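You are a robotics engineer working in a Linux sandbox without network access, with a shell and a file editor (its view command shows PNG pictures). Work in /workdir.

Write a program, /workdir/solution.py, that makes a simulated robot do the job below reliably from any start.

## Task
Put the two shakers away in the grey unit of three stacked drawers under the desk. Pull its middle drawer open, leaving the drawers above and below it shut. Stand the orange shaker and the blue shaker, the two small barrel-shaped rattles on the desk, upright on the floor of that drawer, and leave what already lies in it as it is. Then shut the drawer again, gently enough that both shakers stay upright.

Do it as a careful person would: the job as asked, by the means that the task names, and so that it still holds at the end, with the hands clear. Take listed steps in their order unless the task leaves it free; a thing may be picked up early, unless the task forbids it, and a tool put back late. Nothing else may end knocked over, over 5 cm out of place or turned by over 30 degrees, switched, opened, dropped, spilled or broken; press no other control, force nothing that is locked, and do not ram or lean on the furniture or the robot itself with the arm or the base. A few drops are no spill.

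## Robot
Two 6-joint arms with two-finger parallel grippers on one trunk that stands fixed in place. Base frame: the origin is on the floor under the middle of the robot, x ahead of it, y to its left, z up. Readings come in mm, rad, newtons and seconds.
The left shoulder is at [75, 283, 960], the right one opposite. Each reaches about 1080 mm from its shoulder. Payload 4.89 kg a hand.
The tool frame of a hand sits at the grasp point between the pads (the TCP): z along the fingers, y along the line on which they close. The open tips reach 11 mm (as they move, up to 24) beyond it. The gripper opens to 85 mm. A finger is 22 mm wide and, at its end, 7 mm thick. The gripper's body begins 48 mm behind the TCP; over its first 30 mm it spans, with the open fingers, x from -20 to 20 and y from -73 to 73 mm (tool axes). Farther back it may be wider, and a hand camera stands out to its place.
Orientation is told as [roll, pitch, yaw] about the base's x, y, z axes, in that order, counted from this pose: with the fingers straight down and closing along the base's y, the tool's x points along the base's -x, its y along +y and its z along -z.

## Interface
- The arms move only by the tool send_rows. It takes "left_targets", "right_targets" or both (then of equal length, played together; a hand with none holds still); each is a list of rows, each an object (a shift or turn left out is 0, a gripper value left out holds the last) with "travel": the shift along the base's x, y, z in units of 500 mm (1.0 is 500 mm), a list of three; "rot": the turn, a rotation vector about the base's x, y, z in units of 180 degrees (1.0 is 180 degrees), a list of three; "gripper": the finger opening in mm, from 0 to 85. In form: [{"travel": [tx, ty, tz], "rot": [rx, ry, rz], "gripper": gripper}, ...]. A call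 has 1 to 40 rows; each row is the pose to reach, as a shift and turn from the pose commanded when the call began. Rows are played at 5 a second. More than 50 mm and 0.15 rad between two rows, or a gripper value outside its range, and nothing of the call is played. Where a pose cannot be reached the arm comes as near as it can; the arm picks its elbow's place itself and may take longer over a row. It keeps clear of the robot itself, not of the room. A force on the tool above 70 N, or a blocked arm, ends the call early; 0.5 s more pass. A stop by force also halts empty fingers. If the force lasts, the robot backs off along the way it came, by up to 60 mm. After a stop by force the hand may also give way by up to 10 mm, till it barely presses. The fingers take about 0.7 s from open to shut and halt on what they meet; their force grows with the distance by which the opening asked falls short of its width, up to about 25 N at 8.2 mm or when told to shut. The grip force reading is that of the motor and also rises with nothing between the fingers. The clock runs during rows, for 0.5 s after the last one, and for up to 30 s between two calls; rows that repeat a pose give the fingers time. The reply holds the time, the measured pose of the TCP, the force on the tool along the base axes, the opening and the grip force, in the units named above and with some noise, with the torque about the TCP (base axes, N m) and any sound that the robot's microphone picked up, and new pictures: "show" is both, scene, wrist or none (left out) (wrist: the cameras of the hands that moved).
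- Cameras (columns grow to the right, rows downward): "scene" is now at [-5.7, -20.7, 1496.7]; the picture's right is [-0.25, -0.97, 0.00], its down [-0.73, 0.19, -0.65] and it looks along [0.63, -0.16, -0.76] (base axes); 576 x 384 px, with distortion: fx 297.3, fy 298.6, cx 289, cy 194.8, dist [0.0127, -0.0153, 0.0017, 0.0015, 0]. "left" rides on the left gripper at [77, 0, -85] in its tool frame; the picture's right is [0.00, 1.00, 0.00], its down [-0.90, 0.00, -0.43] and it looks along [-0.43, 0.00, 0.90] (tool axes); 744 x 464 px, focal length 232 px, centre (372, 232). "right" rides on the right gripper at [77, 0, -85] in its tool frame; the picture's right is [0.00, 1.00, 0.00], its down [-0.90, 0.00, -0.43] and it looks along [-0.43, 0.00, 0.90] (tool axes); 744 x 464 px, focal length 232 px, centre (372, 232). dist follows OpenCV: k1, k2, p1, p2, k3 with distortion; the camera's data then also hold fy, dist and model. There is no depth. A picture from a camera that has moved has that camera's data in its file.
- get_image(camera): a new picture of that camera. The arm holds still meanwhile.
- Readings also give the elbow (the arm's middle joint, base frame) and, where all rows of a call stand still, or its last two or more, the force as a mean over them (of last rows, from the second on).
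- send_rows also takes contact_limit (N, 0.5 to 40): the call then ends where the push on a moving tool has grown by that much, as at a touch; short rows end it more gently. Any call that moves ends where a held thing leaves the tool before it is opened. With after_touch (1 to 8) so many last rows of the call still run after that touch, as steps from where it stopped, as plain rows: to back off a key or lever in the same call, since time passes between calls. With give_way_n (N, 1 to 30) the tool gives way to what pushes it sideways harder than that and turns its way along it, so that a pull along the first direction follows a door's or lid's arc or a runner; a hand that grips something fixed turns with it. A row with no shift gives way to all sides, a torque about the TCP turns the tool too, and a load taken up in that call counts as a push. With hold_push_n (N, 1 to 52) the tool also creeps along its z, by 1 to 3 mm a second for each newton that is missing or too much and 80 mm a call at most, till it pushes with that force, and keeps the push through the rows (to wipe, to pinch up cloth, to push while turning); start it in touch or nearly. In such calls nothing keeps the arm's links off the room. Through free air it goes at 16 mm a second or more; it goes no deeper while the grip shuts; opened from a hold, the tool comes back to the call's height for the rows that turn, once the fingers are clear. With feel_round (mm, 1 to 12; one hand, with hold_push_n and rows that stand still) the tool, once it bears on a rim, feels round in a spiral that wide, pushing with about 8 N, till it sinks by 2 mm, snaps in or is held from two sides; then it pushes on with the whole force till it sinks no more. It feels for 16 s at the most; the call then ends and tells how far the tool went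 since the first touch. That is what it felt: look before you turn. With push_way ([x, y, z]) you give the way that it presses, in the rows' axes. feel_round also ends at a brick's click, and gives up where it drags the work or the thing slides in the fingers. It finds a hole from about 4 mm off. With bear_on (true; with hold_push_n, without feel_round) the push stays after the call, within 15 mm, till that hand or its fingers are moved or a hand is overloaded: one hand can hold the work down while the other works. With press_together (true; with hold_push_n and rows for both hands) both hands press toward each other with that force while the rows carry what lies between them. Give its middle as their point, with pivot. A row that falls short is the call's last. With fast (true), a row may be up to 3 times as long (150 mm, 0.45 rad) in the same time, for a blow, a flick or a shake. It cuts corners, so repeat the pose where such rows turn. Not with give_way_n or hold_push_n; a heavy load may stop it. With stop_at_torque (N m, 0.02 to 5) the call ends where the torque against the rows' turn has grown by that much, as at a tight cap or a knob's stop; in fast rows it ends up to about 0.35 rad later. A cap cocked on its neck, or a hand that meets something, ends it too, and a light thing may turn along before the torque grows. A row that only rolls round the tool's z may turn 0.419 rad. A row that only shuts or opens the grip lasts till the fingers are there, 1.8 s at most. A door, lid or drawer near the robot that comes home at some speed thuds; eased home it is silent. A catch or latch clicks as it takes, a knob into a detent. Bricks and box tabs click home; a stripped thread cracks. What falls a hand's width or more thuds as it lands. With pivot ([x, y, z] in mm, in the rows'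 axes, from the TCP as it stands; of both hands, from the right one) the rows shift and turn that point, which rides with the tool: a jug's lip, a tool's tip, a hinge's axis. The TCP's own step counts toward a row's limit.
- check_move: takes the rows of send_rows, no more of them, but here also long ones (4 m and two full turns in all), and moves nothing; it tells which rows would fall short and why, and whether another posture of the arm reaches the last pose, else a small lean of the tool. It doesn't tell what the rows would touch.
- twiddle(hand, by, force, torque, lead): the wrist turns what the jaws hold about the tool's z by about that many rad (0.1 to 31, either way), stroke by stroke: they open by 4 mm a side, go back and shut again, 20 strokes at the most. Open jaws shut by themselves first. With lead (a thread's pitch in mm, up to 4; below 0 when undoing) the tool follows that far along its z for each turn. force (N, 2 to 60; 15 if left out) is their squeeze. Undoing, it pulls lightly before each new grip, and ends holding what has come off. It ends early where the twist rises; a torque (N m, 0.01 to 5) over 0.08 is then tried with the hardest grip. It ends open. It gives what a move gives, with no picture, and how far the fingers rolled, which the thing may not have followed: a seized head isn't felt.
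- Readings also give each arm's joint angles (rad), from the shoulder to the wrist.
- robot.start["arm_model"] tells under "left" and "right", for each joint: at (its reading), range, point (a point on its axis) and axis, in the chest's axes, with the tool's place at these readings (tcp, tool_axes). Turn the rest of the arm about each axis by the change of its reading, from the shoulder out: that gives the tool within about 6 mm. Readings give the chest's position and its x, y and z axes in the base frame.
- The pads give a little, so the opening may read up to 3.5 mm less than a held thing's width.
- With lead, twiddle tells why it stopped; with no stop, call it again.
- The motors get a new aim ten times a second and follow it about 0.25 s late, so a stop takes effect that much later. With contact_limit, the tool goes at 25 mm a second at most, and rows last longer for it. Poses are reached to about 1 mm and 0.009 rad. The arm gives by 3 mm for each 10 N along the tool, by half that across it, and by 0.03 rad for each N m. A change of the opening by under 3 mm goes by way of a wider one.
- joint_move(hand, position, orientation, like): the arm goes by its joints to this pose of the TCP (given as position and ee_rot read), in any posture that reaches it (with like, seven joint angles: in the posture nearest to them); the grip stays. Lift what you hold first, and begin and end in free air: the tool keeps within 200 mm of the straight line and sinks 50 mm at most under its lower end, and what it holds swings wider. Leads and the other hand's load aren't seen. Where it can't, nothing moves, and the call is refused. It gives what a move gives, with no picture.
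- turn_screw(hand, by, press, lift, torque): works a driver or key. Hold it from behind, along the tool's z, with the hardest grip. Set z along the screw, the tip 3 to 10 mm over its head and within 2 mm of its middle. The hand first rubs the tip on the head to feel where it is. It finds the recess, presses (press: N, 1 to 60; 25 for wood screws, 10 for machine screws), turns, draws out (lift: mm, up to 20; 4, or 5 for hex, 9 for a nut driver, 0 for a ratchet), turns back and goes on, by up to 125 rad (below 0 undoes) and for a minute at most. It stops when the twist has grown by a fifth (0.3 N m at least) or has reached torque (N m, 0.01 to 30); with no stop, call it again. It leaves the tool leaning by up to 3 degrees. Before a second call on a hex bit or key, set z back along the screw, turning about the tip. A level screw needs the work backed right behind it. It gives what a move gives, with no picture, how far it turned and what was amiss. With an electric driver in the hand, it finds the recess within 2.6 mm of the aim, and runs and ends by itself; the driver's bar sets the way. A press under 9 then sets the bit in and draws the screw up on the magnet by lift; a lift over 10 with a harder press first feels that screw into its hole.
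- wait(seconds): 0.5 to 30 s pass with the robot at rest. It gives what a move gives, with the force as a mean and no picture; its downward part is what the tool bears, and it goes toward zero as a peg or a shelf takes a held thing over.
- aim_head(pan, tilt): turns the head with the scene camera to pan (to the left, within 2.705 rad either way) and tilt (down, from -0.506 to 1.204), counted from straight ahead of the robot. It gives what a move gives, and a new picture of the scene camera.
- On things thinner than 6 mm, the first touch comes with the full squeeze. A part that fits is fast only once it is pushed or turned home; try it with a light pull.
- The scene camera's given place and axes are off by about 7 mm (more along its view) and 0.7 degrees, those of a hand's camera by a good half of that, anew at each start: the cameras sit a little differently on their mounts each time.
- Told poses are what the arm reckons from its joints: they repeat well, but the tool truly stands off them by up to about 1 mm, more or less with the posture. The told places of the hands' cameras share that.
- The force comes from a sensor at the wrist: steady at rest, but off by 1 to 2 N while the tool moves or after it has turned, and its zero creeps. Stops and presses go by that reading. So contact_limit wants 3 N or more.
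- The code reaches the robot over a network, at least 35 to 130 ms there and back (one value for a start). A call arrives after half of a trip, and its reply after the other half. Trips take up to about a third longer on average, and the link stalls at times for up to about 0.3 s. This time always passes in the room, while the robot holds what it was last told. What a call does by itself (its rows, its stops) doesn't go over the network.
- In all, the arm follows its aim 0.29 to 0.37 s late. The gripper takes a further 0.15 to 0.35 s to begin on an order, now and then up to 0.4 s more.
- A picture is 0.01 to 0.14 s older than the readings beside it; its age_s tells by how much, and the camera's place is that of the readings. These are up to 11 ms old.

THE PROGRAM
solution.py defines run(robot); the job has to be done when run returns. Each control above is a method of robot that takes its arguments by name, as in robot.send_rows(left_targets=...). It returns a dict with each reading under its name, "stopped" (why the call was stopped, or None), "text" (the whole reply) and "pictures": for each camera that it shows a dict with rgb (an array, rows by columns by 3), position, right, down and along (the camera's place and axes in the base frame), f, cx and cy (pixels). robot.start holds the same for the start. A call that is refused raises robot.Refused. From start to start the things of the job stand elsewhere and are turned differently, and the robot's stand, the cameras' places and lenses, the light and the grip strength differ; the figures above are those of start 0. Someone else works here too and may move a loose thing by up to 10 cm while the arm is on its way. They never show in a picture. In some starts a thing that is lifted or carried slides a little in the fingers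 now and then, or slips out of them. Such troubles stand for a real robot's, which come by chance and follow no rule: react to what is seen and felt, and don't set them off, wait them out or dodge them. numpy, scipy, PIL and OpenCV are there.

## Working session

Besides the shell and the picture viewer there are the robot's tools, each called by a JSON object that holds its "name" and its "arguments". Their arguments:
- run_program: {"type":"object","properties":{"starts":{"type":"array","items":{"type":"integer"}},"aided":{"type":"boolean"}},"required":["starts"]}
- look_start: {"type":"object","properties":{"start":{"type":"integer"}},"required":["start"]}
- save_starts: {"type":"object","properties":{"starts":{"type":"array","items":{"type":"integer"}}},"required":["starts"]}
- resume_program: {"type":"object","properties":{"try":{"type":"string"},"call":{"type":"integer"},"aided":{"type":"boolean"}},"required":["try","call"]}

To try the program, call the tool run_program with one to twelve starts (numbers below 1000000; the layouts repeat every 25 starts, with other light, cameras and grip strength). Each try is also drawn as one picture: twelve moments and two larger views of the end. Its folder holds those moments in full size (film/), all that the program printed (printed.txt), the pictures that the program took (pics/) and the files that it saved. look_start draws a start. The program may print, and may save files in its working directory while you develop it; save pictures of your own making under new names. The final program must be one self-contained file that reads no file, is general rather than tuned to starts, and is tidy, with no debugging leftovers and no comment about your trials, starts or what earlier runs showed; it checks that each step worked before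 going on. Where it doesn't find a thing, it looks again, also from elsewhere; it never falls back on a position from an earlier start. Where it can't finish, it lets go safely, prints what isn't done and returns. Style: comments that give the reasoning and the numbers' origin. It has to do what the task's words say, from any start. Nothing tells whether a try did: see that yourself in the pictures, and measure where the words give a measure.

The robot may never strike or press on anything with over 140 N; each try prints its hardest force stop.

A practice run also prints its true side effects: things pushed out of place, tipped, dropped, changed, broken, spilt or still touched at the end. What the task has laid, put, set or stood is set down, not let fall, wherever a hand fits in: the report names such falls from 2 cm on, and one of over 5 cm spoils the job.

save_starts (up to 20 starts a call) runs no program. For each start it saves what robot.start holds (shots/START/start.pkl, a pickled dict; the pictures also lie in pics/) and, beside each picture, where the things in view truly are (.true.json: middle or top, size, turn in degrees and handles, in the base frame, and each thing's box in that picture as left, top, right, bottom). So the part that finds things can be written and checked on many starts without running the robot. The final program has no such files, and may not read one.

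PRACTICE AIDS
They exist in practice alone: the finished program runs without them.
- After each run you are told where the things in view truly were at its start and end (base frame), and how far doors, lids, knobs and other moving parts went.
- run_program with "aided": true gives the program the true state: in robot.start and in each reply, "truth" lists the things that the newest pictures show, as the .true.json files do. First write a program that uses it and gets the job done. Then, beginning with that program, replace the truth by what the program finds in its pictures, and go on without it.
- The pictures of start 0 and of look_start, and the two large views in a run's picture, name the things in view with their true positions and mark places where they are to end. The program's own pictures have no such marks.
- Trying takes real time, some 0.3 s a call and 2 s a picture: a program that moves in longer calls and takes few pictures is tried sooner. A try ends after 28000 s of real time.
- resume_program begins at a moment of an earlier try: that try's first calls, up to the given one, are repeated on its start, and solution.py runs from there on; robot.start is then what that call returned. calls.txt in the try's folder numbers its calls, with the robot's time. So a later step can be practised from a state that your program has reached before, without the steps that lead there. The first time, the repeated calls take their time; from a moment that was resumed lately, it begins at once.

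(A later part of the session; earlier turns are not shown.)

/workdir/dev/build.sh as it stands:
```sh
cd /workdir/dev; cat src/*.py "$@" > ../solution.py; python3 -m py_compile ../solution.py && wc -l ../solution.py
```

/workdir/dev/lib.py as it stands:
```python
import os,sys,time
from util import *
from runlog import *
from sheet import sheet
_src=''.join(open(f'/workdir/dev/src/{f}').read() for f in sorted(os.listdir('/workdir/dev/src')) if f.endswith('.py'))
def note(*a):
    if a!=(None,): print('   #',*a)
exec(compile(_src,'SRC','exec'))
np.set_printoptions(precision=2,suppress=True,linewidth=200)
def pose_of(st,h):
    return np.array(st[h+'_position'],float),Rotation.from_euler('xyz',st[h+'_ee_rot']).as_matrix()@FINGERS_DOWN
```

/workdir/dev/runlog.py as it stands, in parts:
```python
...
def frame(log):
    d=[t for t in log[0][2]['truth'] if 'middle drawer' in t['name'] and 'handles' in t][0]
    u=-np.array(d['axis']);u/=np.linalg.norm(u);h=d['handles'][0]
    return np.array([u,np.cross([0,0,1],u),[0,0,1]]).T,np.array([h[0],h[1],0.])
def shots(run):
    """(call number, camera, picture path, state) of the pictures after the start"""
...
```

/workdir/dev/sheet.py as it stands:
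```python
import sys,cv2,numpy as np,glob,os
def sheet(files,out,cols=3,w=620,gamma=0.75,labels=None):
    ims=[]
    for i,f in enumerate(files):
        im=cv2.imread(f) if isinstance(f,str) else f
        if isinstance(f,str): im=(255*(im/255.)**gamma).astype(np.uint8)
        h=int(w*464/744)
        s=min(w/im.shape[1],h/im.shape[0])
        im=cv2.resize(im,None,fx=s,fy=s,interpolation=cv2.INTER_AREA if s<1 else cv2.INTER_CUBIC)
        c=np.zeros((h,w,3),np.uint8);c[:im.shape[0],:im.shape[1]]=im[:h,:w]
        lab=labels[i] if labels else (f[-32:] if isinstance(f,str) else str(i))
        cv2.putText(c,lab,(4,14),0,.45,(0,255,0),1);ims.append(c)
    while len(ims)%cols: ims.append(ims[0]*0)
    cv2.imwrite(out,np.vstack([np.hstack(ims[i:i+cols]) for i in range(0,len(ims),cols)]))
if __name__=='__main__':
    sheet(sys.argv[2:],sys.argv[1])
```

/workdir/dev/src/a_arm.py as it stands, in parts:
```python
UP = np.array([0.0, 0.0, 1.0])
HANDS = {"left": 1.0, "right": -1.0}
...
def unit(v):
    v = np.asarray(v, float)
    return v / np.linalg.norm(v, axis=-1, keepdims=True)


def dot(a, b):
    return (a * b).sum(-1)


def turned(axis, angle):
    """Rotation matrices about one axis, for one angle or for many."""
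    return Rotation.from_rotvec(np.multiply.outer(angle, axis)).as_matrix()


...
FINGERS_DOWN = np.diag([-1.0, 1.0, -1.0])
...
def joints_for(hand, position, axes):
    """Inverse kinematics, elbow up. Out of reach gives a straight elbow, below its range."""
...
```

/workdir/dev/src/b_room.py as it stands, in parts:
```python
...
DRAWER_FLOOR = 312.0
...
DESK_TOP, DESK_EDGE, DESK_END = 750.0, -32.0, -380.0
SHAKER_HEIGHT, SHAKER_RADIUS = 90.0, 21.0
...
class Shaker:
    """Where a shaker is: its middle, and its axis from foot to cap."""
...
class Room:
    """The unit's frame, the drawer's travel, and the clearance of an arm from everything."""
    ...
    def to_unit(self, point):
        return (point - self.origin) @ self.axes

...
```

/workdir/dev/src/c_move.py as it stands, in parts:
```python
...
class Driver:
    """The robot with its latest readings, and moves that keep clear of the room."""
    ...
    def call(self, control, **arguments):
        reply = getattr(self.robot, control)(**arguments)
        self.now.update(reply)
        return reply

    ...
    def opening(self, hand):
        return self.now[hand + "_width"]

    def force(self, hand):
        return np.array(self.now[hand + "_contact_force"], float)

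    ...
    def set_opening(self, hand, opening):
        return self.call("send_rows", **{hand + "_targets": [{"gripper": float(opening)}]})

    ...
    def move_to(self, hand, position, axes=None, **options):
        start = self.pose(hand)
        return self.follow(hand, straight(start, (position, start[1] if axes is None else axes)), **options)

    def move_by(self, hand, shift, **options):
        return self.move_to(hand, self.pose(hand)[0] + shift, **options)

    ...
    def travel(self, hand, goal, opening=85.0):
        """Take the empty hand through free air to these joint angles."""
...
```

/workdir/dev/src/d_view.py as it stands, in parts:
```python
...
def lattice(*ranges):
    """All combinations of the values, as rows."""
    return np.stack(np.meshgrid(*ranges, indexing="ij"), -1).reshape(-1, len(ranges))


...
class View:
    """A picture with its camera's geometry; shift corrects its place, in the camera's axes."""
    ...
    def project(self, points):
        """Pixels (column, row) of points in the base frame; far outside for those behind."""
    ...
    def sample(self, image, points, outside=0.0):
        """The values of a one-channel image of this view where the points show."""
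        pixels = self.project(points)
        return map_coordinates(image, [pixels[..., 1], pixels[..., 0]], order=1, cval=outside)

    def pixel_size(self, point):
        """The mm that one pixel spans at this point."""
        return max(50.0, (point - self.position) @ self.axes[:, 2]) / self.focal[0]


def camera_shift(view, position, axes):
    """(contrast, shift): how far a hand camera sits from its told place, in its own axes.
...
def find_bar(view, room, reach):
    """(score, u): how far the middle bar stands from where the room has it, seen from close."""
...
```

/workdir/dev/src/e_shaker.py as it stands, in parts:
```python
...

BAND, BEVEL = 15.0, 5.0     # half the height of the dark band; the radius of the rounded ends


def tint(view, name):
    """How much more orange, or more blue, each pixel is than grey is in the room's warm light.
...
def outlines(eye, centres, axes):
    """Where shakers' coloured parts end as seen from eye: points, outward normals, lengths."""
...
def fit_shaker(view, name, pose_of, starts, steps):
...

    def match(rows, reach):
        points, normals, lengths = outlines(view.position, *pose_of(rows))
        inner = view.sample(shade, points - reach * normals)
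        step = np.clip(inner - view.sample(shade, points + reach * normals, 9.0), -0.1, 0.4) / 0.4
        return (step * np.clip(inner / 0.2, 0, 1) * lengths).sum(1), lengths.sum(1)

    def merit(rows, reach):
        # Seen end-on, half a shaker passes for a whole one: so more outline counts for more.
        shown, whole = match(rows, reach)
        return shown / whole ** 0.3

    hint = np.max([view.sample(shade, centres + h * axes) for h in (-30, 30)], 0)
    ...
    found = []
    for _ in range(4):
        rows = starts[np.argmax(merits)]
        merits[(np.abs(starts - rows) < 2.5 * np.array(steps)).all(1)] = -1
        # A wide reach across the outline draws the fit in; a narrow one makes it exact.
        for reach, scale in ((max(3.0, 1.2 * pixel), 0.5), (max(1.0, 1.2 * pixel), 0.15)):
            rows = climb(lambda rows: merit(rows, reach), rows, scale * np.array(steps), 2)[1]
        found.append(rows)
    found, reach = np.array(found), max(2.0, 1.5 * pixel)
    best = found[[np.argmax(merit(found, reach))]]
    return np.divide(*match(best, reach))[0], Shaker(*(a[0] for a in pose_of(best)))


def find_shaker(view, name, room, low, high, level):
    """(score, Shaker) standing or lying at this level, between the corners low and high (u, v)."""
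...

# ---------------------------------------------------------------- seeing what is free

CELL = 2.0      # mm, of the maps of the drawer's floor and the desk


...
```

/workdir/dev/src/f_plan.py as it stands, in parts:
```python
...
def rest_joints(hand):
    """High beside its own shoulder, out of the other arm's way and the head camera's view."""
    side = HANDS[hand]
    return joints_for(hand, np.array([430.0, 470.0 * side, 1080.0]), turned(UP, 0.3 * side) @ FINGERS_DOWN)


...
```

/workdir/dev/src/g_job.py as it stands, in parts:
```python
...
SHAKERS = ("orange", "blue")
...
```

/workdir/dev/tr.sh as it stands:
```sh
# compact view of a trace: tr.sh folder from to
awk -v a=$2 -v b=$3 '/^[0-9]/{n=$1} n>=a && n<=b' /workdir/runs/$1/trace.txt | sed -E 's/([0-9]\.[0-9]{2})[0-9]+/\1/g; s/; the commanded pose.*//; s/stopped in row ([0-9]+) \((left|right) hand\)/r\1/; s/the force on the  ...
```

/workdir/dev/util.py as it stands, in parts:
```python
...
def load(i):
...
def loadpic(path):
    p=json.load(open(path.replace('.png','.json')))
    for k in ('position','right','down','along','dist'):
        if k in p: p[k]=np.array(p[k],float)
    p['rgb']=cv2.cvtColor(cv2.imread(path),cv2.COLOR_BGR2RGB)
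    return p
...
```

```bash
cd /workdir; cat dev/data.py; cat dev/runlog.py; ls runs/008_start32/pics | grep png | tr '\n' ' '; echo; ls runs/008_start38/pics | grep png | tr '\n' ' '; python3 - <<'E'
import pickle
l=pickle.load(open('runs/008_start32/log.pkl','rb'))
for t in l[49][2]['truth']:
    if t['name'] in('shaker',) : print(t)
print([t['name'] for t in l[49][2]['truth']])
E
```

```text
from lib import *
def name_of(t):
    return t
def items(pattern='../runs/00[56]*'):
    """every picture with state, view (calibrated), and true shakers by colour"""
    for run in sorted(glob.glob(pattern)):
        if not os.path.exists(run+'/log.pkl'): continue
        log,sh=shots(run);R,o=frame(log);cal={'scene':np.zeros(3)}
        for h in HANDS:
            cal[h]=camera_shift(View(loadpic(f'{run}/pics/000_{h}.png')),*pose_of(log[0][2],h))[1]
        for n,cam,f,st in sh:
            yield dict(run=run,n=n,cam=cam,f=f,st=st,cal=cal[cam],R=R,o=o,log=log)
import pickle,glob,os,re,json,numpy as np
from util import *
def frame(log):
    d=[t for t in log[0][2]['truth'] if 'middle drawer' in t['name'] and 'handles' in t][0]
    u=-np.array(d['axis']);u/=np.linalg.norm(u);h=d['handles'][0]
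    return np.array([u,np.cross([0,0,1],u),[0,0,1]]).T,np.array([h[0],h[1],0.])
def shots(run):
    """(call number, camera, picture path, state) of the pictures after the start"""
    log=pickle.load(open(run+'/log.pkl','rb'))
    files=sorted(f for f in glob.glob(run+'/pics/*.png') if not os.path.basename(f).startswith('000'))
    out=[];state={};k=0
    for n,(name,kw,rep) in enumerate(log):
        state={**state,**rep}
        if name in('get_image','aim_head'):
            out.append((n,kw.get('camera','scene'),files[k],state));k+=1
    assert k==len(files),(run,k,len(files))
    return log,out
000_left.png 000_right.png 000_scene.png 004_left.png 007_left.png 019_left.png 021_left.png 024_left.png 026_left.png 029_left.png 034_left.png 041_left.png 043_left.png 046_left.png 048_left.png 051_left.png 055_left.png 063_left.png 065_left.png 069_right.png 072_right.png 074_right.png 079_right.png 088_right.png 093_left.png 101_left.png 
000_left.png 000_right.png 000_scene.png 004_left.png 009_right.png 021_right.png 023_right.png 027_left.png 030_left.png 032_left.png 037_left.png 047_left.png 049_left.png 053_right.png 056_right.png 058_right.png 063_right.png 069_right.png 072_right.png 075_right.png 077_right.png 079_right.png 084_right.png 091_right.png 094_right.png 102_right.png 109_right.png {'name': 'shaker', 'centre': [558.0, -100.0, 332.0], 'size': [42.0, 42.0, 90.0], 'yaw': 92.0, 'tilt': 90, 'foot_top_z': [304.0, 361.0]}
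{'name': 'shaker', 'centre': [924.0, -237.0, 795.0], 'size': [42.0, 42.0, 90.0], 'yaw': -159.0, 'tilt': 0, 'foot_top_z': [750.0, 840.0]}
['middle drawer unit drawer', 'shaker', 'middle drawer unit drawer inside', 'shaker', 'plug charger', 'coiled cable', 'acoustic string pack', 'top drawer unit drawer']
```

```bash
cd /workdir; python3 - <<'E'
import sys,cv2,numpy as np; sys.path.insert(0,'dev')
from sheet import sheet
a=cv2.imread('runs/008_start32/pics/063_left.png'); b=cv2.imread('runs/008_start38/pics/091_right.png')
c=cv2.imread('runs/008_start32/pics/026_left.png'); d=cv2.imread('runs/008_start38/pics/058_right.png')
sheet(['runs/008_start32/pics/063_left.png','runs/008_start38/pics/091_right.png','runs/008_start32/pics/029_left.png','runs/008_start38/pics/058_right.png'],'view/a.png',cols=2,w=744,gamma=0.85)
E
```

```text
(no output)
```

View /workdir/view/a.png

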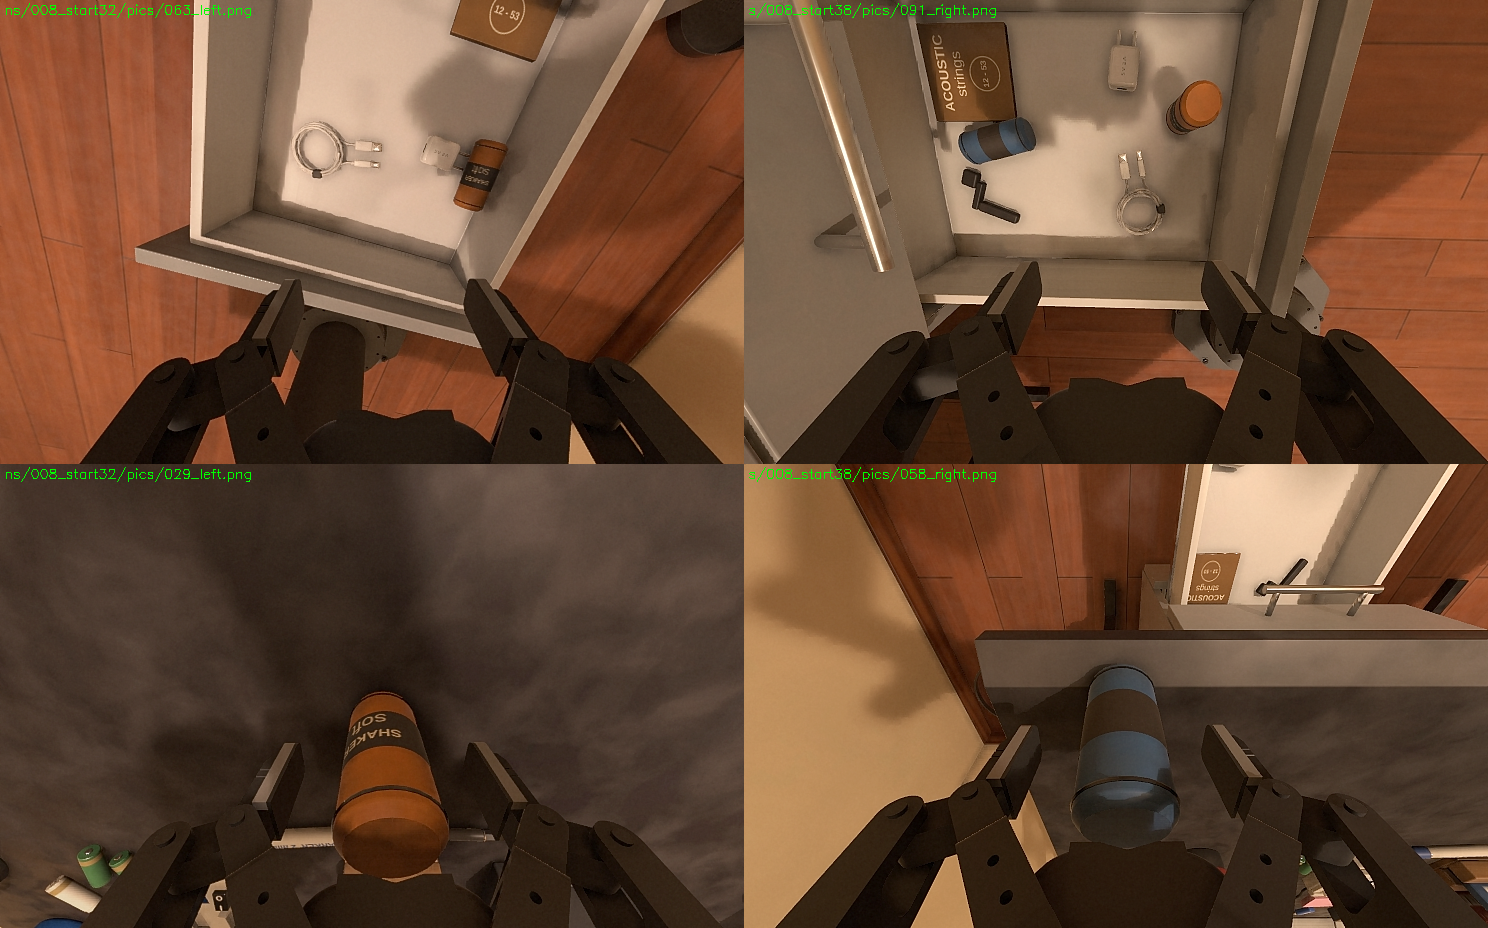

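```bash
cd /workdir/dev; cat > x_swivel.py <<'E'


def truth(d, cam):
    r = d.call("get_image", camera=cam)
    return [t for t in r["truth"] if t["name"] == "shaker"]
def run(robot):
    d = Driver(robot)
    dr = [t for t in robot.start['truth'] if 'middle drawer' in t['name'] and 'handles' in t][0]
    d.room = Room(*dr['handles'][0][:2], np.arctan2(-dr['axis'][1], -dr['axis'][0]))
    c = np.array([t for t in robot.start['truth'] if t['name'] == 'shaker'][0]['centre'])
    h = 'left'
    d.travel('right', rest_joints('right'))
    d.travel(h, joints_for(h, c + 133 * UP, FINGERS_DOWN))
    for w in (38, 40, 41, 41.5, 42, 42.5):
        d.move_to(h, c + 33 * UP, FINGERS_DOWN, step=20)
        d.set_opening(h, w); d.call('wait', seconds=0.5)
        f0 = d.force(h)
        s = f"w {w} read {d.opening(h)} g {d.now[h + '_grasp_force']}"
        d.move_by(h, 20 * UP, step=10); d.call('wait', seconds=0.5)
        s += f" weight {(d.force(h) - f0)[2]:.2f}"
        for ang in (-45, 0):
            d.move_to(h, c + 53 * UP, turned([0, 1, 0], np.radians(ang)) @ FINGERS_DOWN)
            t = min(truth(d, h), key=lambda t: np.linalg.norm(t['centre'] - c))
            s += f" | hand {ang} tilt {t['tilt']} off {(t['centre'] - c).round()}"
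        print(s)
        if t['tilt'] > 60: break
        d.move_to(h, c + 53 * UP, turned([0, 1, 0], np.radians(t['tilt'])) @ FINGERS_DOWN)
        d.move_to(h, c + 30 * UP, step=5, contact_limit=3)
        d.set_opening(h, 70)
        t = min(truth(d, h), key=lambda t: np.linalg.norm(t['centre'] - c)); c = np.array(t['centre'])
        if t['tilt'] > 10: break
E
sh build.sh x_swivel.py dbg.py
```

```text
1311 ../solution.py
```

{"name": "run_program", "arguments": {"starts": [36], "aided": true}}

```text
start 36: the program ran to its end; ended at 106 s after 80 calls; force stops 0; side effects: none; picture: runs/009_start36/film.png
truly, at the start (base frame, mm): middle drawer unit drawer middle [953.0, 232.0, 349.0], slid to 0.0 (shut 0.0, open 405.0); shaker middle [804.0, 316.0, 795.0], turned -107.0 degrees; shaker middle [828.0, 95.0, 795.0], turned -144.0 degrees
truly, at the end (base frame, mm): middle drawer unit drawer middle [953.0, 232.0, 349.0], slid to 0.0 (shut 0.0, open 405.0); shaker middle [804.0, 318.0, 795.0], turned -99.0 degrees; shaker middle [828.0, 95.0, 795.0], turned -144.0 degrees; marker middle [890.0, 393.0, 757.0], turned -41.0 degrees; charger switch middle [970.0, 384.0, 780.0], turned to -12.0 degrees (shut -12.0, open 12.0); drive middle [868.0, 501.0, 808.0], turned -45.0 degrees; battery charger middle [1013.0, 391.0, 765.0], turned -45.0 degrees; pen middle [746.0, 539.0, 754.0], turned -48.0 degrees; drive middle [898.0, 530.0, 808.0], turned -45.0 degrees; drive rack middle [898.0, 530.0, 765.0], turned -45.0 degrees; battery middle [1044.0, 313.0, 757.0], turned -37.0 degrees; battery middle [1061.0, 283.0, 757.0], turned -59.0 degrees; drive dock middle [780.0, 638.0, 777.0], turned -45.0 degrees; battery middle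 [1132.0, 285.0, 757.0], turned -21.0 degrees; battery middle [1140.0, 351.0, 757.0], turned 17.0 degrees; top drawer unit drawer middle [956.0, 235.0, 504.0], slid to 0.0 (shut 0.0, open 405.0)
truly, parts that move: middle drawer unit drawer slides from 0 (shut) to 405 (open) mm: 0 at the start, 0 to 0 on the way, 0 at the end; charger switch turns from -12 (shut) to 12 (open) degrees: -12 at the start, -12 to -12 on the way, -12 at the end; copy button slides from 0 (shut) to 2 (open) mm: -0 at the start, -0 to -0 on the way, -0 at the end; dock switch turns from -12 (shut) to 12 (open) degrees: -12 at the start, -12 to -12 on the way, -12 at the end; top drawer unit drawer slides from 0 (shut) to 405 (open) mm: 0 at the start, 0 to 0 on the way, 0 at the end
w 38 read 42.0 g 9.1 weight -1.30 | hand -45 tilt 45 off [23.  0. 30.] | hand 0 tilt 0 off [ 1.  0. 20.]
w 40 read 42.0 g 4.2 weight 0.30 | hand -45 tilt 31 off [31.  1. 10.] | hand 0 tilt 21 off [13.  0.  3.]
w 41 read 42.0 g 0.8 weight -1.10 | hand -45 tilt 21 off [19.  0. 25.] | hand 0 tilt 13 off [-3.  0. 18.]
w 41.5 read 41.6 g 0.4 weight -0.30 | hand -45 tilt 0 off [2. 0. 0.] | hand 0 tilt 0 off [1. 0. 0.]
w 42 read 41.6 g 0.0 weight 0.00 | hand -45 tilt 0 off [1. 0. 0.] | hand 0 tilt 0 off [1. 0. 0.]
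w 42.5 read 42.8 g 0.0 weight 0.10 | hand -45 tilt 0 off [0. 0. 0.] | hand 0 tilt 0 off [0. 0. 0.]
```

```bash
cd /workdir/dev; sh tr.sh 008_start39 0 13 | grep -v truth | cut -c1-130; python3 - <<'E'
from lib import *
for s in (1,32,33,34,35,36,37,38,39,40,41,42):
    run=f'../runs/008_start{s}'; log,sh=shots(run); R,o=frame(log)
    un=[l for l in open(run+'/trace.txt') if '# unit' in l][-1]
    p=np.array(un[un.index('[')+1:un.index(']')].split(),float)
    b=[float(l.split()[-1]) for l in open(run+'/trace.txt') if '# bar 0' in l][0]
    e=(np.r_[p[:2],0]-o)@R
    n,cam,f,st=sh[1]
    pos,ax=pose_of(st,cam)
    cal=[camera_shift(View(loadpic(f2)),*pose_of(st2,c2)) for n2,c2,f2,st2 in sh if c2==cam and st2[cam+'_width']>84][:3]
    room=Room(*o[:2],np.arctan2(R[1,0],R[0,0]))
    print(s,'high err',e[:2].round(1),'after bar',round(e[0]+b,1),cam,'raw',round(find_bar(View(loadpic(f)),room,25)[1],1),'cal',[round(find_bar(View(loadpic(f),c[1]),room,25)[1],1) for c in cal], 'first cam',sh[0][1])
log=pickle.load(open('../runs/008_start38/log.pkl','rb'));R,o=frame(log)
for t in log[71][2]['truth']:
    if 'drawer' not in t['name']: print(t['name'],(np.array(t['centre'])-o)@R,t['size'],t['yaw'],t.get('tilt'))
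E
```

```text
   # unit 0.89 [658.72  46.21  -0.01]
   # eye (-330, -100, 640) right
1 left 11 t 4.0 [429.5, 470.1, 1080.2] F [0.1, -0.3, 0.8] w 85.1 g 0.1 
2 right 39 t 15.3 [357.4, -37.1, 530.2] F [2, -0.4, 0.9] w 85.1 g 0.0 
3 pic 'right'}
   # unit 0.99 [672.27  40.39   0.02]
   # bar grip 0.50 left [ -3.86  30.   372.6 ] [ 0.64  0.   -0.77] 330.0
4 right 35 t 25.8 [429.9, -469.3, 1079.8] F [-1.3, -0.7, -0.3] w 85.1 g 0.1 
5 left 31 t 33.9 [616.6, 70.1, 434.2] F [0.2, 1, -3.3] w 34.0 g 0.0 
6 pic 'left'}
   # bar 0.81 10.57
7 left 3 t 35.4 [627.1, 68.8, 433.7] F [0.4, 0.8, -2.2] w 34.0 g 0.1 
8 left 8 {'cl': 8} t 39.5 [678.2, 70.6, 372.5] F [0, -0.6, -0.3] w 34.0 g 0.0 
9 left 1 t 41.0 [673, 70.5, 368.5] F [-9.9, -3, 0] w 11.5 g 39.2 
10 left 6 t 43.0 [665.4, 70.4, 368.6] F [10.3, -5.5, -16.2] w 11.5 g 39.5 
11 left 18 {'give_way_n': 5} t 47.4 [348.9, 70.5, 368.9] F [2, -6, 2] w 11.5 g 38.9 
   # pulled [-329.56    5.33   -3.7 ] [ 2. -6.  2.]
12 left 1 t 49.2 [348.8, 70.5, 368.9] F [-0.9, -0.7, 0.8] w 34.0 g 0.1 
13 left 5 t 50.9 [318.7, 72.1, 402.9] F [-1, -0.1, 0.2] w 34.0 g 0.0 
   # eye ((-119.56), 0, 660) left
1 high err [-5.7  0.3] after bar -1.8 right raw -1.8 cal [np.float64(0.7), np.float64(1.1), np.float64(0.4)] first cam left
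32 high err [6.4 1. ] after bar -0.4 left raw 9.1 cal [np.float64(-0.3), np.float64(0.3), np.float64(-1.0)] first cam left
33 high err [-6.8 -0.8] after bar 0.0 right raw 0.1 cal [np.float64(1.4), np.float64(1.8), np.float64(0.7)] first cam left
34 high err [-8.9  0.9] after bar -0.1 left raw -6.4 cal [np.float64(-0.0), np.float64(-1.0), np.float64(-0.7)] first cam left
35 high err [-0.5  0. ] after bar 3.4 right raw 3.6 cal [np.float64(0.9), np.float64(1.9), np.float64(1.9)] first cam left
36 high err [-7.1  0.8] after bar 0.7 left raw -3.9 cal [np.float64(0.7), np.float64(3.0), np.float64(3.0)] first cam left
37 high err [-1.9  0.8] after bar 0.7 right raw -0.7 cal [np.float64(0.7), np.float64(1.4), np.float64(1.4)] first cam right
38 high err [-2.6 -3.2] after bar 3.7 right raw 3.6 cal [np.float64(-0.1), np.float64(-0.7), np.float64(0.3)] first cam left
39 high err [-1.7  0.4] after bar 8.8 left raw 8.8 cal [np.float64(0.7), np.float64(0.0), np.float64(1.4)] first cam right
40 high err [-3.2 -0.9] after bar 3.7 right raw 3.8 cal [np.float64(1.3), np.float64(2.0), np.float64(2.7)] first cam left
41 high err [-4.5 -0.4] after bar 2.0 right raw 2.0 cal [np.float64(2.7), np.float64(2.1), np.float64(2.1)] first cam left
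42 high err [-3.3 -0.5] after bar 5.8 right raw 5.8 cal [np.float64(1.6), np.float64(3.0), np.float64(3.0)] first cam left
shaker [-248.9   -48.08  357.  ] [42.0, 42.0, 90.0] 159.0 0
shaker [ -2.83 -14.14 333.  ] [42.0, 42.0, 90.0] 149.0 90
coiled cable [-194.45   62.93  319.  ] [112.0, 69.0, 14.0] -34.0 0
plug charger [-170.41 -111.02  324.  ] [62.0, 36.0, 24.0] -50.0 0
string winder [ 24.04  63.64 319.  ] [54.0, 92.0, 14.0] -66.0 0
acoustic string pack [ 32.53 -96.17 316.  ] [110.0, 110.0, 8.0] -44.0 0Traceback (most recent call last):
  File "<stdin>", line 15, in <module>
KeyError: 'size'
```

```bash
cd /workdir/dev; cat > data.py <<'E'
from lib import *
def items(pattern='../runs/008*'):
    """every picture with state, calibration, true room and true shakers by colour"""
    for run in sorted(glob.glob(pattern)):
        if not os.path.exists(run+'/log.pkl'): continue
        log,sh=shots(run);R,o=frame(log);cal={'scene':np.zeros(3)}
        for h in HANDS:
            cal[h]=camera_shift(View(loadpic(f'{run}/pics/000_{h}.png')),*pose_of(log[0][2],h))[1]
        for n,cam,f,st in sh:
            room=Room(*o[:2],np.arctan2(R[1,0],R[0,0]))
            tr=log[n][2].get('truth') or []
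            d=[t for t in tr if 'middle drawer' in t['name'] and 'handles' in t]
            room.pulled=-room.to_unit(np.array(d[0]['handles'][0]))[0] if d else None
            yield dict(run=run,n=n,cam=cam,f=f,st=st,cal=cal[cam],room=room,log=log,truth=[t for t in tr if t['name']=='shaker'],all=tr)
def colour_of(view,t):
    c=np.array(t['centre']); pts=c+lattice([-12,0,12],[-12,0,12],[-30,0,30,44] if t['tilt']<30 else [10])
    return max(SHAKERS,key=lambda n:np.sort(view.sample(tint(view,n),pts))[-5:].mean())
E
cat > t_sep.py <<'E'
from data import *
def groups(view,name,sh):
    shade=tint(view,name); reach=max(2.0,1.5*view.pixel_size(sh.centre))
    p,nn,L=outlines(view.position,sh.centre[None],sh.axis[None]);p,nn,L=p[0],nn[0],L[0]
    i=view.sample(shade,p-reach*nn);o=view.sample(shade,p+reach*nn,9.0)
    s=np.clip(i-o,-.1,.4)/.4*np.clip(i/.2,0,1)
    G=[slice(0,6),slice(6,12),slice(12,19),slice(19,26),slice(26,33),slice(33,47)]
    return np.array([np.average(s[g],weights=L[g]) for g in G]),np.array([L[g].sum()/L.sum() for g in G]),np.percentile(i,[75])
note=lambda *a:None
import lib; lib.note=note
seen=set()
for it in items('../runs/008*'):
    room=it['room']
    if not room.pulled or room.pulled<100: continue
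    pos=pose_of(it['st'],it['cam'])[0]
    if not 540<pos[2]<600: continue
    view=View(loadpic(it['f']),it['cal'])
    ts=[t for t in it['truth'] if t['centre'][2]<500 and colour_of(view,t)=='orange']
    key=(it['run'],bool(ts))
    if key in seen: continue
    seen.add(key)
    sc,sh=find_shaker(view,'orange',room,[80-room.pulled,-154],[78,159],DRAWER_FLOOR)
    g,w,i=groups(view,'orange',sh)
    print(it['run'][-7:],'TRUE ' if ts else 'false',round(sc,2),'st' if sh.stands else 'ly',g.round(1),i.round(2),np.linalg.norm(sh.centre-ts[0]['centre']).round() if ts else '')
E
python3 t_sep.py
```

```text
_start1 false 0.32 ly [ 0.8 -0.   0.1  0.3  0.3  0.6] [0.43] 
_start1 TRUE  0.4 st [ 0.6  0.6  0.1 -0.   0.   1. ] [0.46] 4.0
start32 false 0.3 ly [0.8 0.  0.2 0.1 0.  0.6] [0.38] 
start32 TRUE  0.79 ly [0.8 0.6 0.7 0.7 1.  1. ] [0.48] 4.0
start33 false 0.32 ly [ 0.7 -0.   0.1  0.2  0.3  0.7] [0.39] 
start33 TRUE  0.44 st [0.6 0.6 0.3 0.  0.  1. ] [0.48] 0.0
start34 false 0.26 ly [0.8 0.  0.2 0.1 0.  0.5] [0.36] 
start34 TRUE  0.43 st [0.6 0.6 0.3 0.  0.  1. ] [0.44] 4.0
start35 false 0.28 ly [ 0.7 -0.   0.1  0.2  0.3  0.6] [0.39] 
start35 TRUE  0.42 st [0.6 0.7 0.2 0.  0.  1. ] [0.46] 5.0
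start36 false 0.25 ly [0.7 0.  0.1 0.1 0.1 0.6] [0.29] 
start36 TRUE  0.35 st [ 0.4  0.5  0.2 -0.   0.   0.8] [0.3] 2.0
start37 false 0.31 ly [ 0.8 -0.   0.   0.2  0.3  0.7] [0.42] 
start37 TRUE  0.51 st [ 0.7  0.7  0.5 -0.   0.   1. ] [0.47] 2.0
start38 false 0.34 ly [ 0.1  0.9  0.1 -0.   0.6  0.5] [0.42] 
start38 TRUE  0.4 st [0.6 0.6 0.2 0.  0.  1. ] [0.47] 3.0
start39 false 0.32 ly [0.8 0.  0.2 0.1 0.1 0.6] [0.35] 
start39 TRUE  0.4 st [0.6 0.6 0.2 0.  0.  1. ] [0.41] 2.0
start40 false 0.28 ly [ 0.8 -0.   0.1  0.3  0.4  0.3] [0.42] 
start40 TRUE  0.53 st [ 0.8  0.7  0.6 -0.   0.1  1. ] [0.51] 1.0
start41 false 0.3 ly [ 0.8  0.   0.2  0.1 -0.   0.8] [0.4] 
start41 TRUE  0.5 st [0.7 0.6 0.5 0.1 0.1 1. ] [0.49] 3.0
start42 false 0.29 ly [ 0.8 -0.   0.   0.2  0.3  0.6] [0.44] 
start42 TRUE  0.45 st [ 0.6  0.4  0.4 -0.   0.   1. ] [0.44] 4.0
```

```bash
cd /workdir/dev; cat > t_lab.py <<'E'
from data import *
import lib; lib.note=lambda *a:None
out={n:[] for n in SHAKERS}
for it in items('../runs/008*'):
    pos,ax=pose_of(it['st'],it['cam'])
    if it['cam']=='scene' or it['st'][it['cam']+'_width']<80: continue
    for t in it['truth']:
        c=np.array(t['centre'])
        if np.linalg.norm(c-pos)>70 or t['tilt']>5: continue
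        view=View(loadpic(it['f']),it['cal']); name=colour_of(view,t); room=it['room']; p=room.to_unit(c)[:2]
        sc,sh=find_shaker(view,name,room,p-20,p+20,DESK_TOP if c[2]>600 else DRAWER_FLOOR)
        ang=np.radians(np.arange(-180,180,1.5)); h=np.arange(18,-18.1,-.5)
        rad=turned(UP,ang+np.radians(t['yaw']))[...,0]
        pts=sh.centre+h[:,None,None]*UP+SHAKER_RADIUS*rad
        face=dot(unit((view.position-sh.centre)*[1,1,0]),rad)>0.45
        im=view.sample(view.light,pts); im=np.where(face,im-np.percentile(im[12:-12,face],15),np.nan)
        out[name].append((it['run'][-2:],it['n'],np.linalg.norm(c-pos),im))
pickle.dump(out,open('/tmp/lab.pkl','wb'))
rows=[]
for n in SHAKERS:
    ims=[o[3] for o in out[n] if o[2]<30]
    m=np.nanmedian(ims,0); rows.append([m]+ims[:11])
g=np.vstack([np.hstack([np.pad(np.nan_to_num(r[i+j]),2) for r in rows for j in (0,1)]) for i in range(0,12,2)])
cv2.imwrite('../view/a.png',cv2.resize(np.clip(g/1.3*255,0,255).astype(np.uint8),None,fx=1.5,fy=1.5))
E
python3 t_lab.py 2>&1 | grep -v -i warn | tail -3
```

```text
  m=np.nanmedian(ims,0); rows.append([m]+ims[:11])
```

View /workdir/view/a.png

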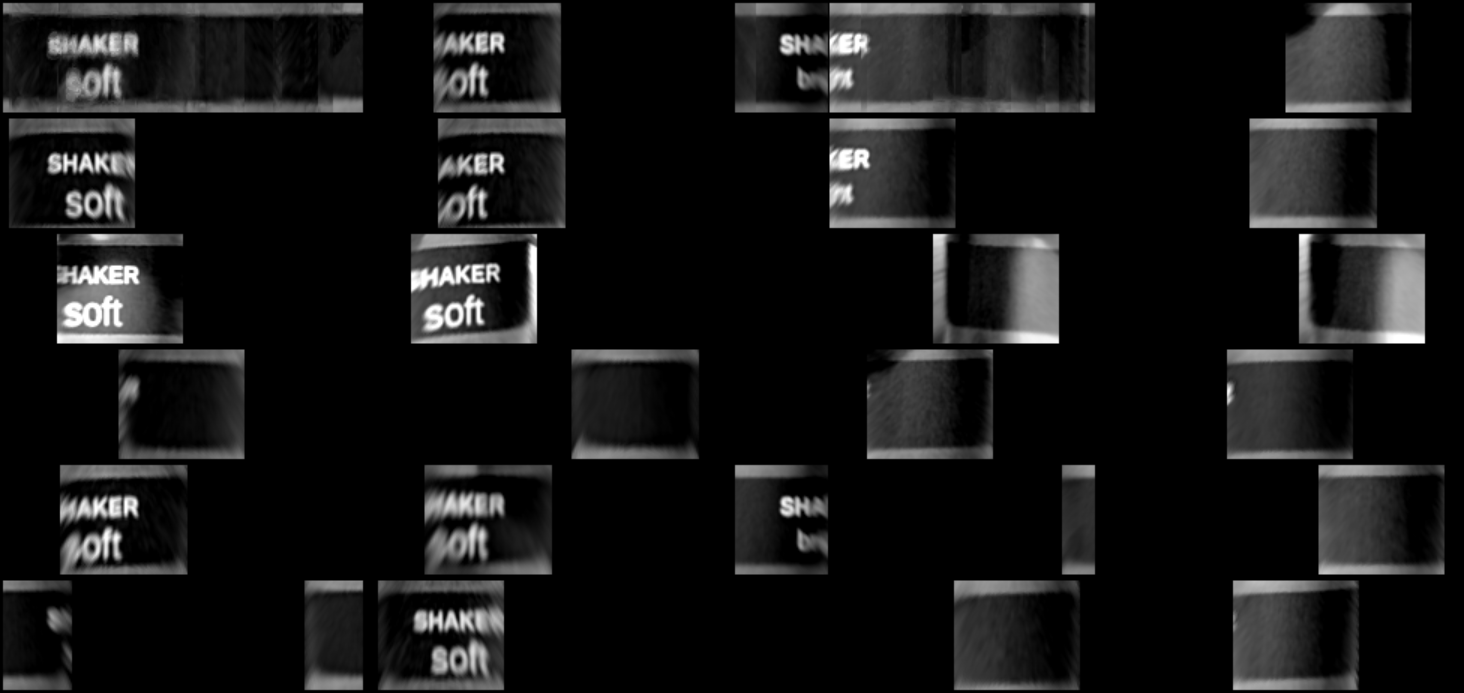

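```bash
cd /workdir/dev; python3 - <<'E'
p='src/e_shaker.py'; s=open(p).read()
s=s.replace('''    def match(rows, reach):
        points, normals, lengths = outlines(view.position, *pose_of(rows))
        inner = view.sample(shade, points - reach * normals)
        step = np.clip(inner - view.sample(shade, points + reach * normals, 9.0), -0.1, 0.4) / 0.4
        return (step * np.clip(inner / 0.2, 0, 1) * lengths).sum(1), lengths.sum(1)

    def merit(rows, reach):
        # Seen end-on, half a shaker passes for a whole one: so more outline counts for more.
        shown, whole = match(rows, reach)
        return shown / whole ** 0.3
''','''    def match(rows, reach):
        points, normals, lengths = outlines(view.position, *pose_of(rows))
        inner = view.sample(shade, points - reach * normals)
        step = np.clip(inner - view.sample(shade, points + reach * normals, 9.0), -0.1, 0.4) / 0.4
        return step * np.clip(inner / 0.2, 0, 1) * lengths, lengths.sum(1)

    def merit(rows, reach):
        # Seen end-on, half a shaker passes for a whole one: so more outline counts for more.
        shown, whole = match(rows, reach)
        return shown.sum(1) / whole ** 0.3
''')
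s=s.replace('''    found, reach = np.array(found), max(2.0, 1.5 * pixel)
    best = found[[np.argmax(merit(found, reach))]]
    return np.divide(*match(best, reach))[0], Shaker(*(a[0] for a in pose_of(best)))
''','''    # The corner of a brown packet matches one flank and one end: so the worse side counts.
    shown, whole = match(np.array(found), max(2.0, 1.5 * pixel))
    scores = (shown.sum(1) - np.abs(shown @ OUTLINE_SIDES)) / whole
    best = np.argmax(scores * whole ** 0.7)
    return scores[best], Shaker(*(a[best] for a in pose_of(np.array(found))))
''')
s=s.replace('''BAND, BEVEL = 15.0, 5.0     # half the height of the dark band; the radius of the rounded ends
''','''BAND, BEVEL = 15.0, 5.0     # half the height of the dark band; the radius of the rounded ends
# On which side of the axis each point of a shaker's outline lies.
OUTLINE_SIDES = np.r_[np.repeat([-1, 1], 6), np.tile(np.sign(np.arange(-3, 4)), 3), np.repeat([1, -1], 7)]
''')
s=s.replace('''

# ---------------------------------------------------------------- seeing what is free
''','''

def label_sense(view, shaker):
    """Above 0 where the label says that the shaker's axis points to its cap, below 0 if not.

    The two ends are alike. But the label's upper word is some 6 mm longer at each end than
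    its lower one, and this returns by how many mm the line nearer the axis' head is longer."""
    towards = view.position - shaker.centre
    front = unit(towards - (towards @ shaker.axis) * shaker.axis)
    heights, around = np.arange(-22.0, 23), turned(shaker.axis, np.arange(-22, 23) / SHAKER_RADIUS) @ front
    light = view.sample(view.light, shaker.centre + heights[:, None, None] * shaker.axis + SHAKER_RADIUS * around)
    # Print is bright and short along the axis, unlike the gloss and the coloured parts.
    ink = cv2.morphologyEx(light, cv2.MORPH_TOPHAT, np.ones((13, 1), np.uint8)) > 0.3
    ink = cv2.morphologyEx(ink.astype(np.uint8), cv2.MORPH_CLOSE, np.ones((1, 4), np.uint8))
    return float(np.subtract(*(ink[np.abs(heights - line) <= 2].any(0).sum() for line in (7, -7))))


# ---------------------------------------------------------------- seeing what is free
''')
open(p,'w').write(s)
E
cat > t_lab.py <<'E'
from data import *
import lib; lib.note=lambda *a:None
res=[];sco={}
for it in items('../runs/008*'):
    pos,ax=pose_of(it['st'],it['cam'])
    if it['cam']=='scene' or it['st'][it['cam']+'_width']<80: continue
    for t in it['truth']:
        c=np.array(t['centre'])
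        view=View(loadpic(it['f']),it['cal']); px=view.project(c)
        if np.linalg.norm(c-pos)>330 or not(30<px[0]<714 and 20<px[1]<380) or (px[1]>250 and np.linalg.norm(c-pos)>120) or not it['room'].pulled: continue
        name=colour_of(view,t); room=it['room']; p=room.to_unit(c)[:2]; level=DESK_TOP if c[2]>600 else DRAWER_FLOOR
        if (pos[2]>750)!=(level==DESK_TOP): continue
        sc,sh=find_shaker(view,name,room,p-20,p+20,level)
        k=(name,level,int(np.digitize(np.linalg.norm(c-pos),[30,80,130])))
        sco.setdefault(k,[]).append((sc,np.linalg.norm(sh.centre-c),label_sense(view,sh) if t['tilt']<5 else 0))
        if t['tilt']>5: print('lying',name,round(sc,2),sh.centre-c,sh.axis,label_sense(view,sh))
for k in sorted(sco):
    a=np.array(sco[k]); print(k,len(a),'score',np.percentile(a[:,0],[0,10,50]),'err',a[:,1].max().round(),'label',sorted(int(x) for x in a[:,2] if x))
E
python3 t_lab.py; python3 t_sep.py | awk '{print $2,$3}' | sort | tr '\n' ' '
```

```text
lying orange 0.76 [ 3.8 -0.6  1. ] [1.   0.04 0.  ] -13.0
lying orange 0.68 [-0.8  0.   1. ] [-1.   -0.09  0.  ] 13.0
lying blue 0.79 [ 0.14 -2.69  0.  ] [0.5  0.87 0.  ] 0.0
('blue', 312.0, 3) 13 score [0.42 0.48 0.55] err 5.0 label []
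('blue', 750.0, 0) 14 score [0.38 0.45 0.58] err 6.0 label [3, 6, 6]
('blue', 750.0, 1) 14 score [0.65 0.66 0.73] err 4.0 label [2, 3, 4, 6, 7]
('blue', 750.0, 2) 14 score [0.69 0.73 0.78] err 4.0 label [3, 4, 14, 14]
('blue', 750.0, 3) 17 score [0.12 0.52 0.78] err 26.0 label [-8, 7, 7, 14, 14, 15, 15]
('orange', 312.0, 0) 1 score [0.38 0.38 0.38] err 2.0 label [13]
('orange', 312.0, 1) 1 score [0.53 0.53 0.53] err 2.0 label [13]
('orange', 312.0, 2) 1 score [0.48 0.48 0.48] err 3.0 label [18]
('orange', 312.0, 3) 29 score [0.36 0.4  0.44] err 5.0 label []
('orange', 750.0, 0) 14 score [0.69 0.72 0.84] err 3.0 label [6, 6, 7, 8, 8, 9, 9, 9, 9, 11, 12]
('orange', 750.0, 1) 14 score [0.78 0.82 0.88] err 3.0 label [4, 5, 6, 6, 7, 9, 10, 12, 13, 13]
('orange', 750.0, 2) 16 score [0.65 0.68 0.72] err 4.0 label [1, 2, 4, 7, 9, 10, 11, 15, 16]
('orange', 750.0, 3) 6 score [0.56 0.56 0.67] err 8.0 label [17, 19]
TRUE 0.33 TRUE 0.38 TRUE 0.39 TRUE 0.4 TRUE 0.41 TRUE 0.41 TRUE 0.41 TRUE 0.43 TRUE 0.46 TRUE 0.5 TRUE 0.52 TRUE 0.76 false 0.13 false 0.13 false 0.16 false 0.17 false 0.18 false 0.21 false 0.21 false 0.21 false 0.22 false 0.23 false 0.24 false 0.26 
```

```bash
cd /workdir/dev; python3 - <<'E'
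from lib import *
for run in sorted(glob.glob('../runs/00[5-8]*')):
    if not os.path.exists(run+'/log.pkl'): continue
    log=pickle.load(open(run+'/log.pkl','rb'));R,o=frame(log)
    first=[np.array(t['centre']) for t in log[0][2]['truth'] if t['name']=='shaker']
    known=list(first); 
    for n,(name,kw,rep) in enumerate(log):
        if name=='send_rows':
            for h in HANDS:
                if 36<rep[h+'_width']<46: known.append(np.array(rep[h+'_position'])-[0,0,10])
        for t in rep.get('truth') or []:
            c=np.array(t['centre'])
            if t['name']=='shaker' and c[2]>600 and min(np.linalg.norm((c-k)[:2]) for k in known)>18:
                print(run[-12:],n,'t',rep['t'],'now at',((c-o)@R).round(),'from',[((k-o)@R).round()[:2].tolist() for k in first]);known.append(c)
E
sh tr.sh 008_start34 45 62 | grep -v -E 'pic|floor|eye' | cut -c1-120
```

```text
45 left 3 t 102.9 [797.7, 149.3, 824.3] F [-0.3, -0.3, -1] w 42.0 g 30.3 
      truth [([799, 151, 815], 0), ([1021, 72, 795], 0)]
   # slide 0.87 1.60
47 left 33 t 110.2 [643.6, -81.5, 426.2] F [6.9, -0.3, 2.8] w 42.0 g 30.6 
48 left 16 {'cl': 4} t 113.9 [643.7, -81.5, 366.8] F [0.6, -0.4, 0] w 42.0 g 30.5 STOP r16: touch
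   # down -0.19 True
49 left 1 t 115.4 [643.7, -81.5, 366.8] F [0.5, -0.1, 0.1] w 66.3 g 0.0 
50 left 7 t 117.4 [643.6, -81.6, 426.8] F [0.1, 0.1, -0.6] w 66.9 g 0.1 
51 left 5 t 119.1 [643.2, -81.3, 516.8] F [0.5, -0.8, -0.7] w 66.3 g 0.0 
52 left 4 t 121.3 [616.5, -37.6, 565.2] F [0.9, 0.4, 0.4] w 85.1 g 0.1 
      truth [([644, -83, 357], 0), ([1021, 72, 795], 0)]
   # fit orange (0.42, [-225, -51, 357]) (0.25, [-269, -68, 333])
   # fit blue (0.03, [2, -147, 357]) (0.07, [7, -119, 333])
54 left 15 t 125.3 [733.5, 80.7, 1015.8] F [2.7, 2.1, 1.7] w 85.1 g 0.0 
      truth [([644, -83, 357], 0), ([1021, 72, 795], 0)]
   # fit blue (0.88, [152, -208, 795]) (0.46, [170, -225, 771])
   # transfer blue left -32.0 0.02 -2.2 [-98.4  44.  367. ]
56 left 22 t 131.5 [971, 88.8, 889.8] F [-6.4, -0.1, -3.4] w 85.1 g 0.1 
      truth [([644, -83, 357], 0), ([1021, 72, 795], 0)]
   # fit blue (0.87, [148, -206, 795]) (0.29, [155, -229, 771])
   # near 100.0 [-4.14 -1.72  0.  ] False
58 left 6 {'cl': 6} t 134.4 [992, 79.4, 847.1] F [-0.1, 0.2, 0.6] w 85.1 g 0.1 
      truth [([644, -83, 357], 0), ([1021, 72, 795], 0)]
   # fit blue (0.67, [148, -206, 795]) (0.29, [156, -229, 771])
   # near 50.0 [-4.04 -1.97  0.  ] None
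60 left 6 {'cl': 6} t 137.3 [1018.6, 73.4, 805.2] F [-0.1, -0.1, 0] w 85.1 g 0.0 
      truth [([644, -83, 357], 0), ([1021, 72, 795], 0)]
   # fit blue (0.55, [148, -203, 795]) (0.33, [166, -221, 771])
   # near 0 [-4.04 -1.97  0.  ] None
62 left 8 t 139.8 [967.1, 87.5, 890.1] F [0.6, -0.4, -0.6] w 85.1 g 0.0 Traceback (most recent call last):
  File "<stdin>", line 12, in <module>
KeyError: 'centre'
```

```bash
cd /workdir/dev; cat > t_moved.py <<'E'
from lib import *
for run in sorted(glob.glob(sys.argv[1])):
    if not os.path.exists(run+'/log.pkl'): continue
    log=pickle.load(open(run+'/log.pkl','rb'))
    if 'truth' not in log[0][2]: continue
    R,o=frame(log)
    first=[np.array(t['centre']) for t in log[0][2]['truth'] if t['name']=='shaker']
    known=list(first)
    for n,(name,kw,rep) in enumerate(log):
        if name=='send_rows':
            for h in HANDS:
                if 36<rep[h+'_width']<46: known.append(np.array(rep[h+'_position'])-[0,0,10])
        for t in rep.get('truth') or []:
            if t['name']!='shaker': continue
            c=np.array(t['centre'])
            if c[2]>600 and min([999]+[np.linalg.norm((c-k)[:2]) for k in known])>18:
                print(run[-12:],n,'t',rep['t'],'now at',((c-o)@R).round(),'from',[((k-o)@R).round()[:2].tolist() for k in first]);known.append(c)
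E
python3 t_moved.py '../runs/00[5-8]*'
```

```text
(no output)
```

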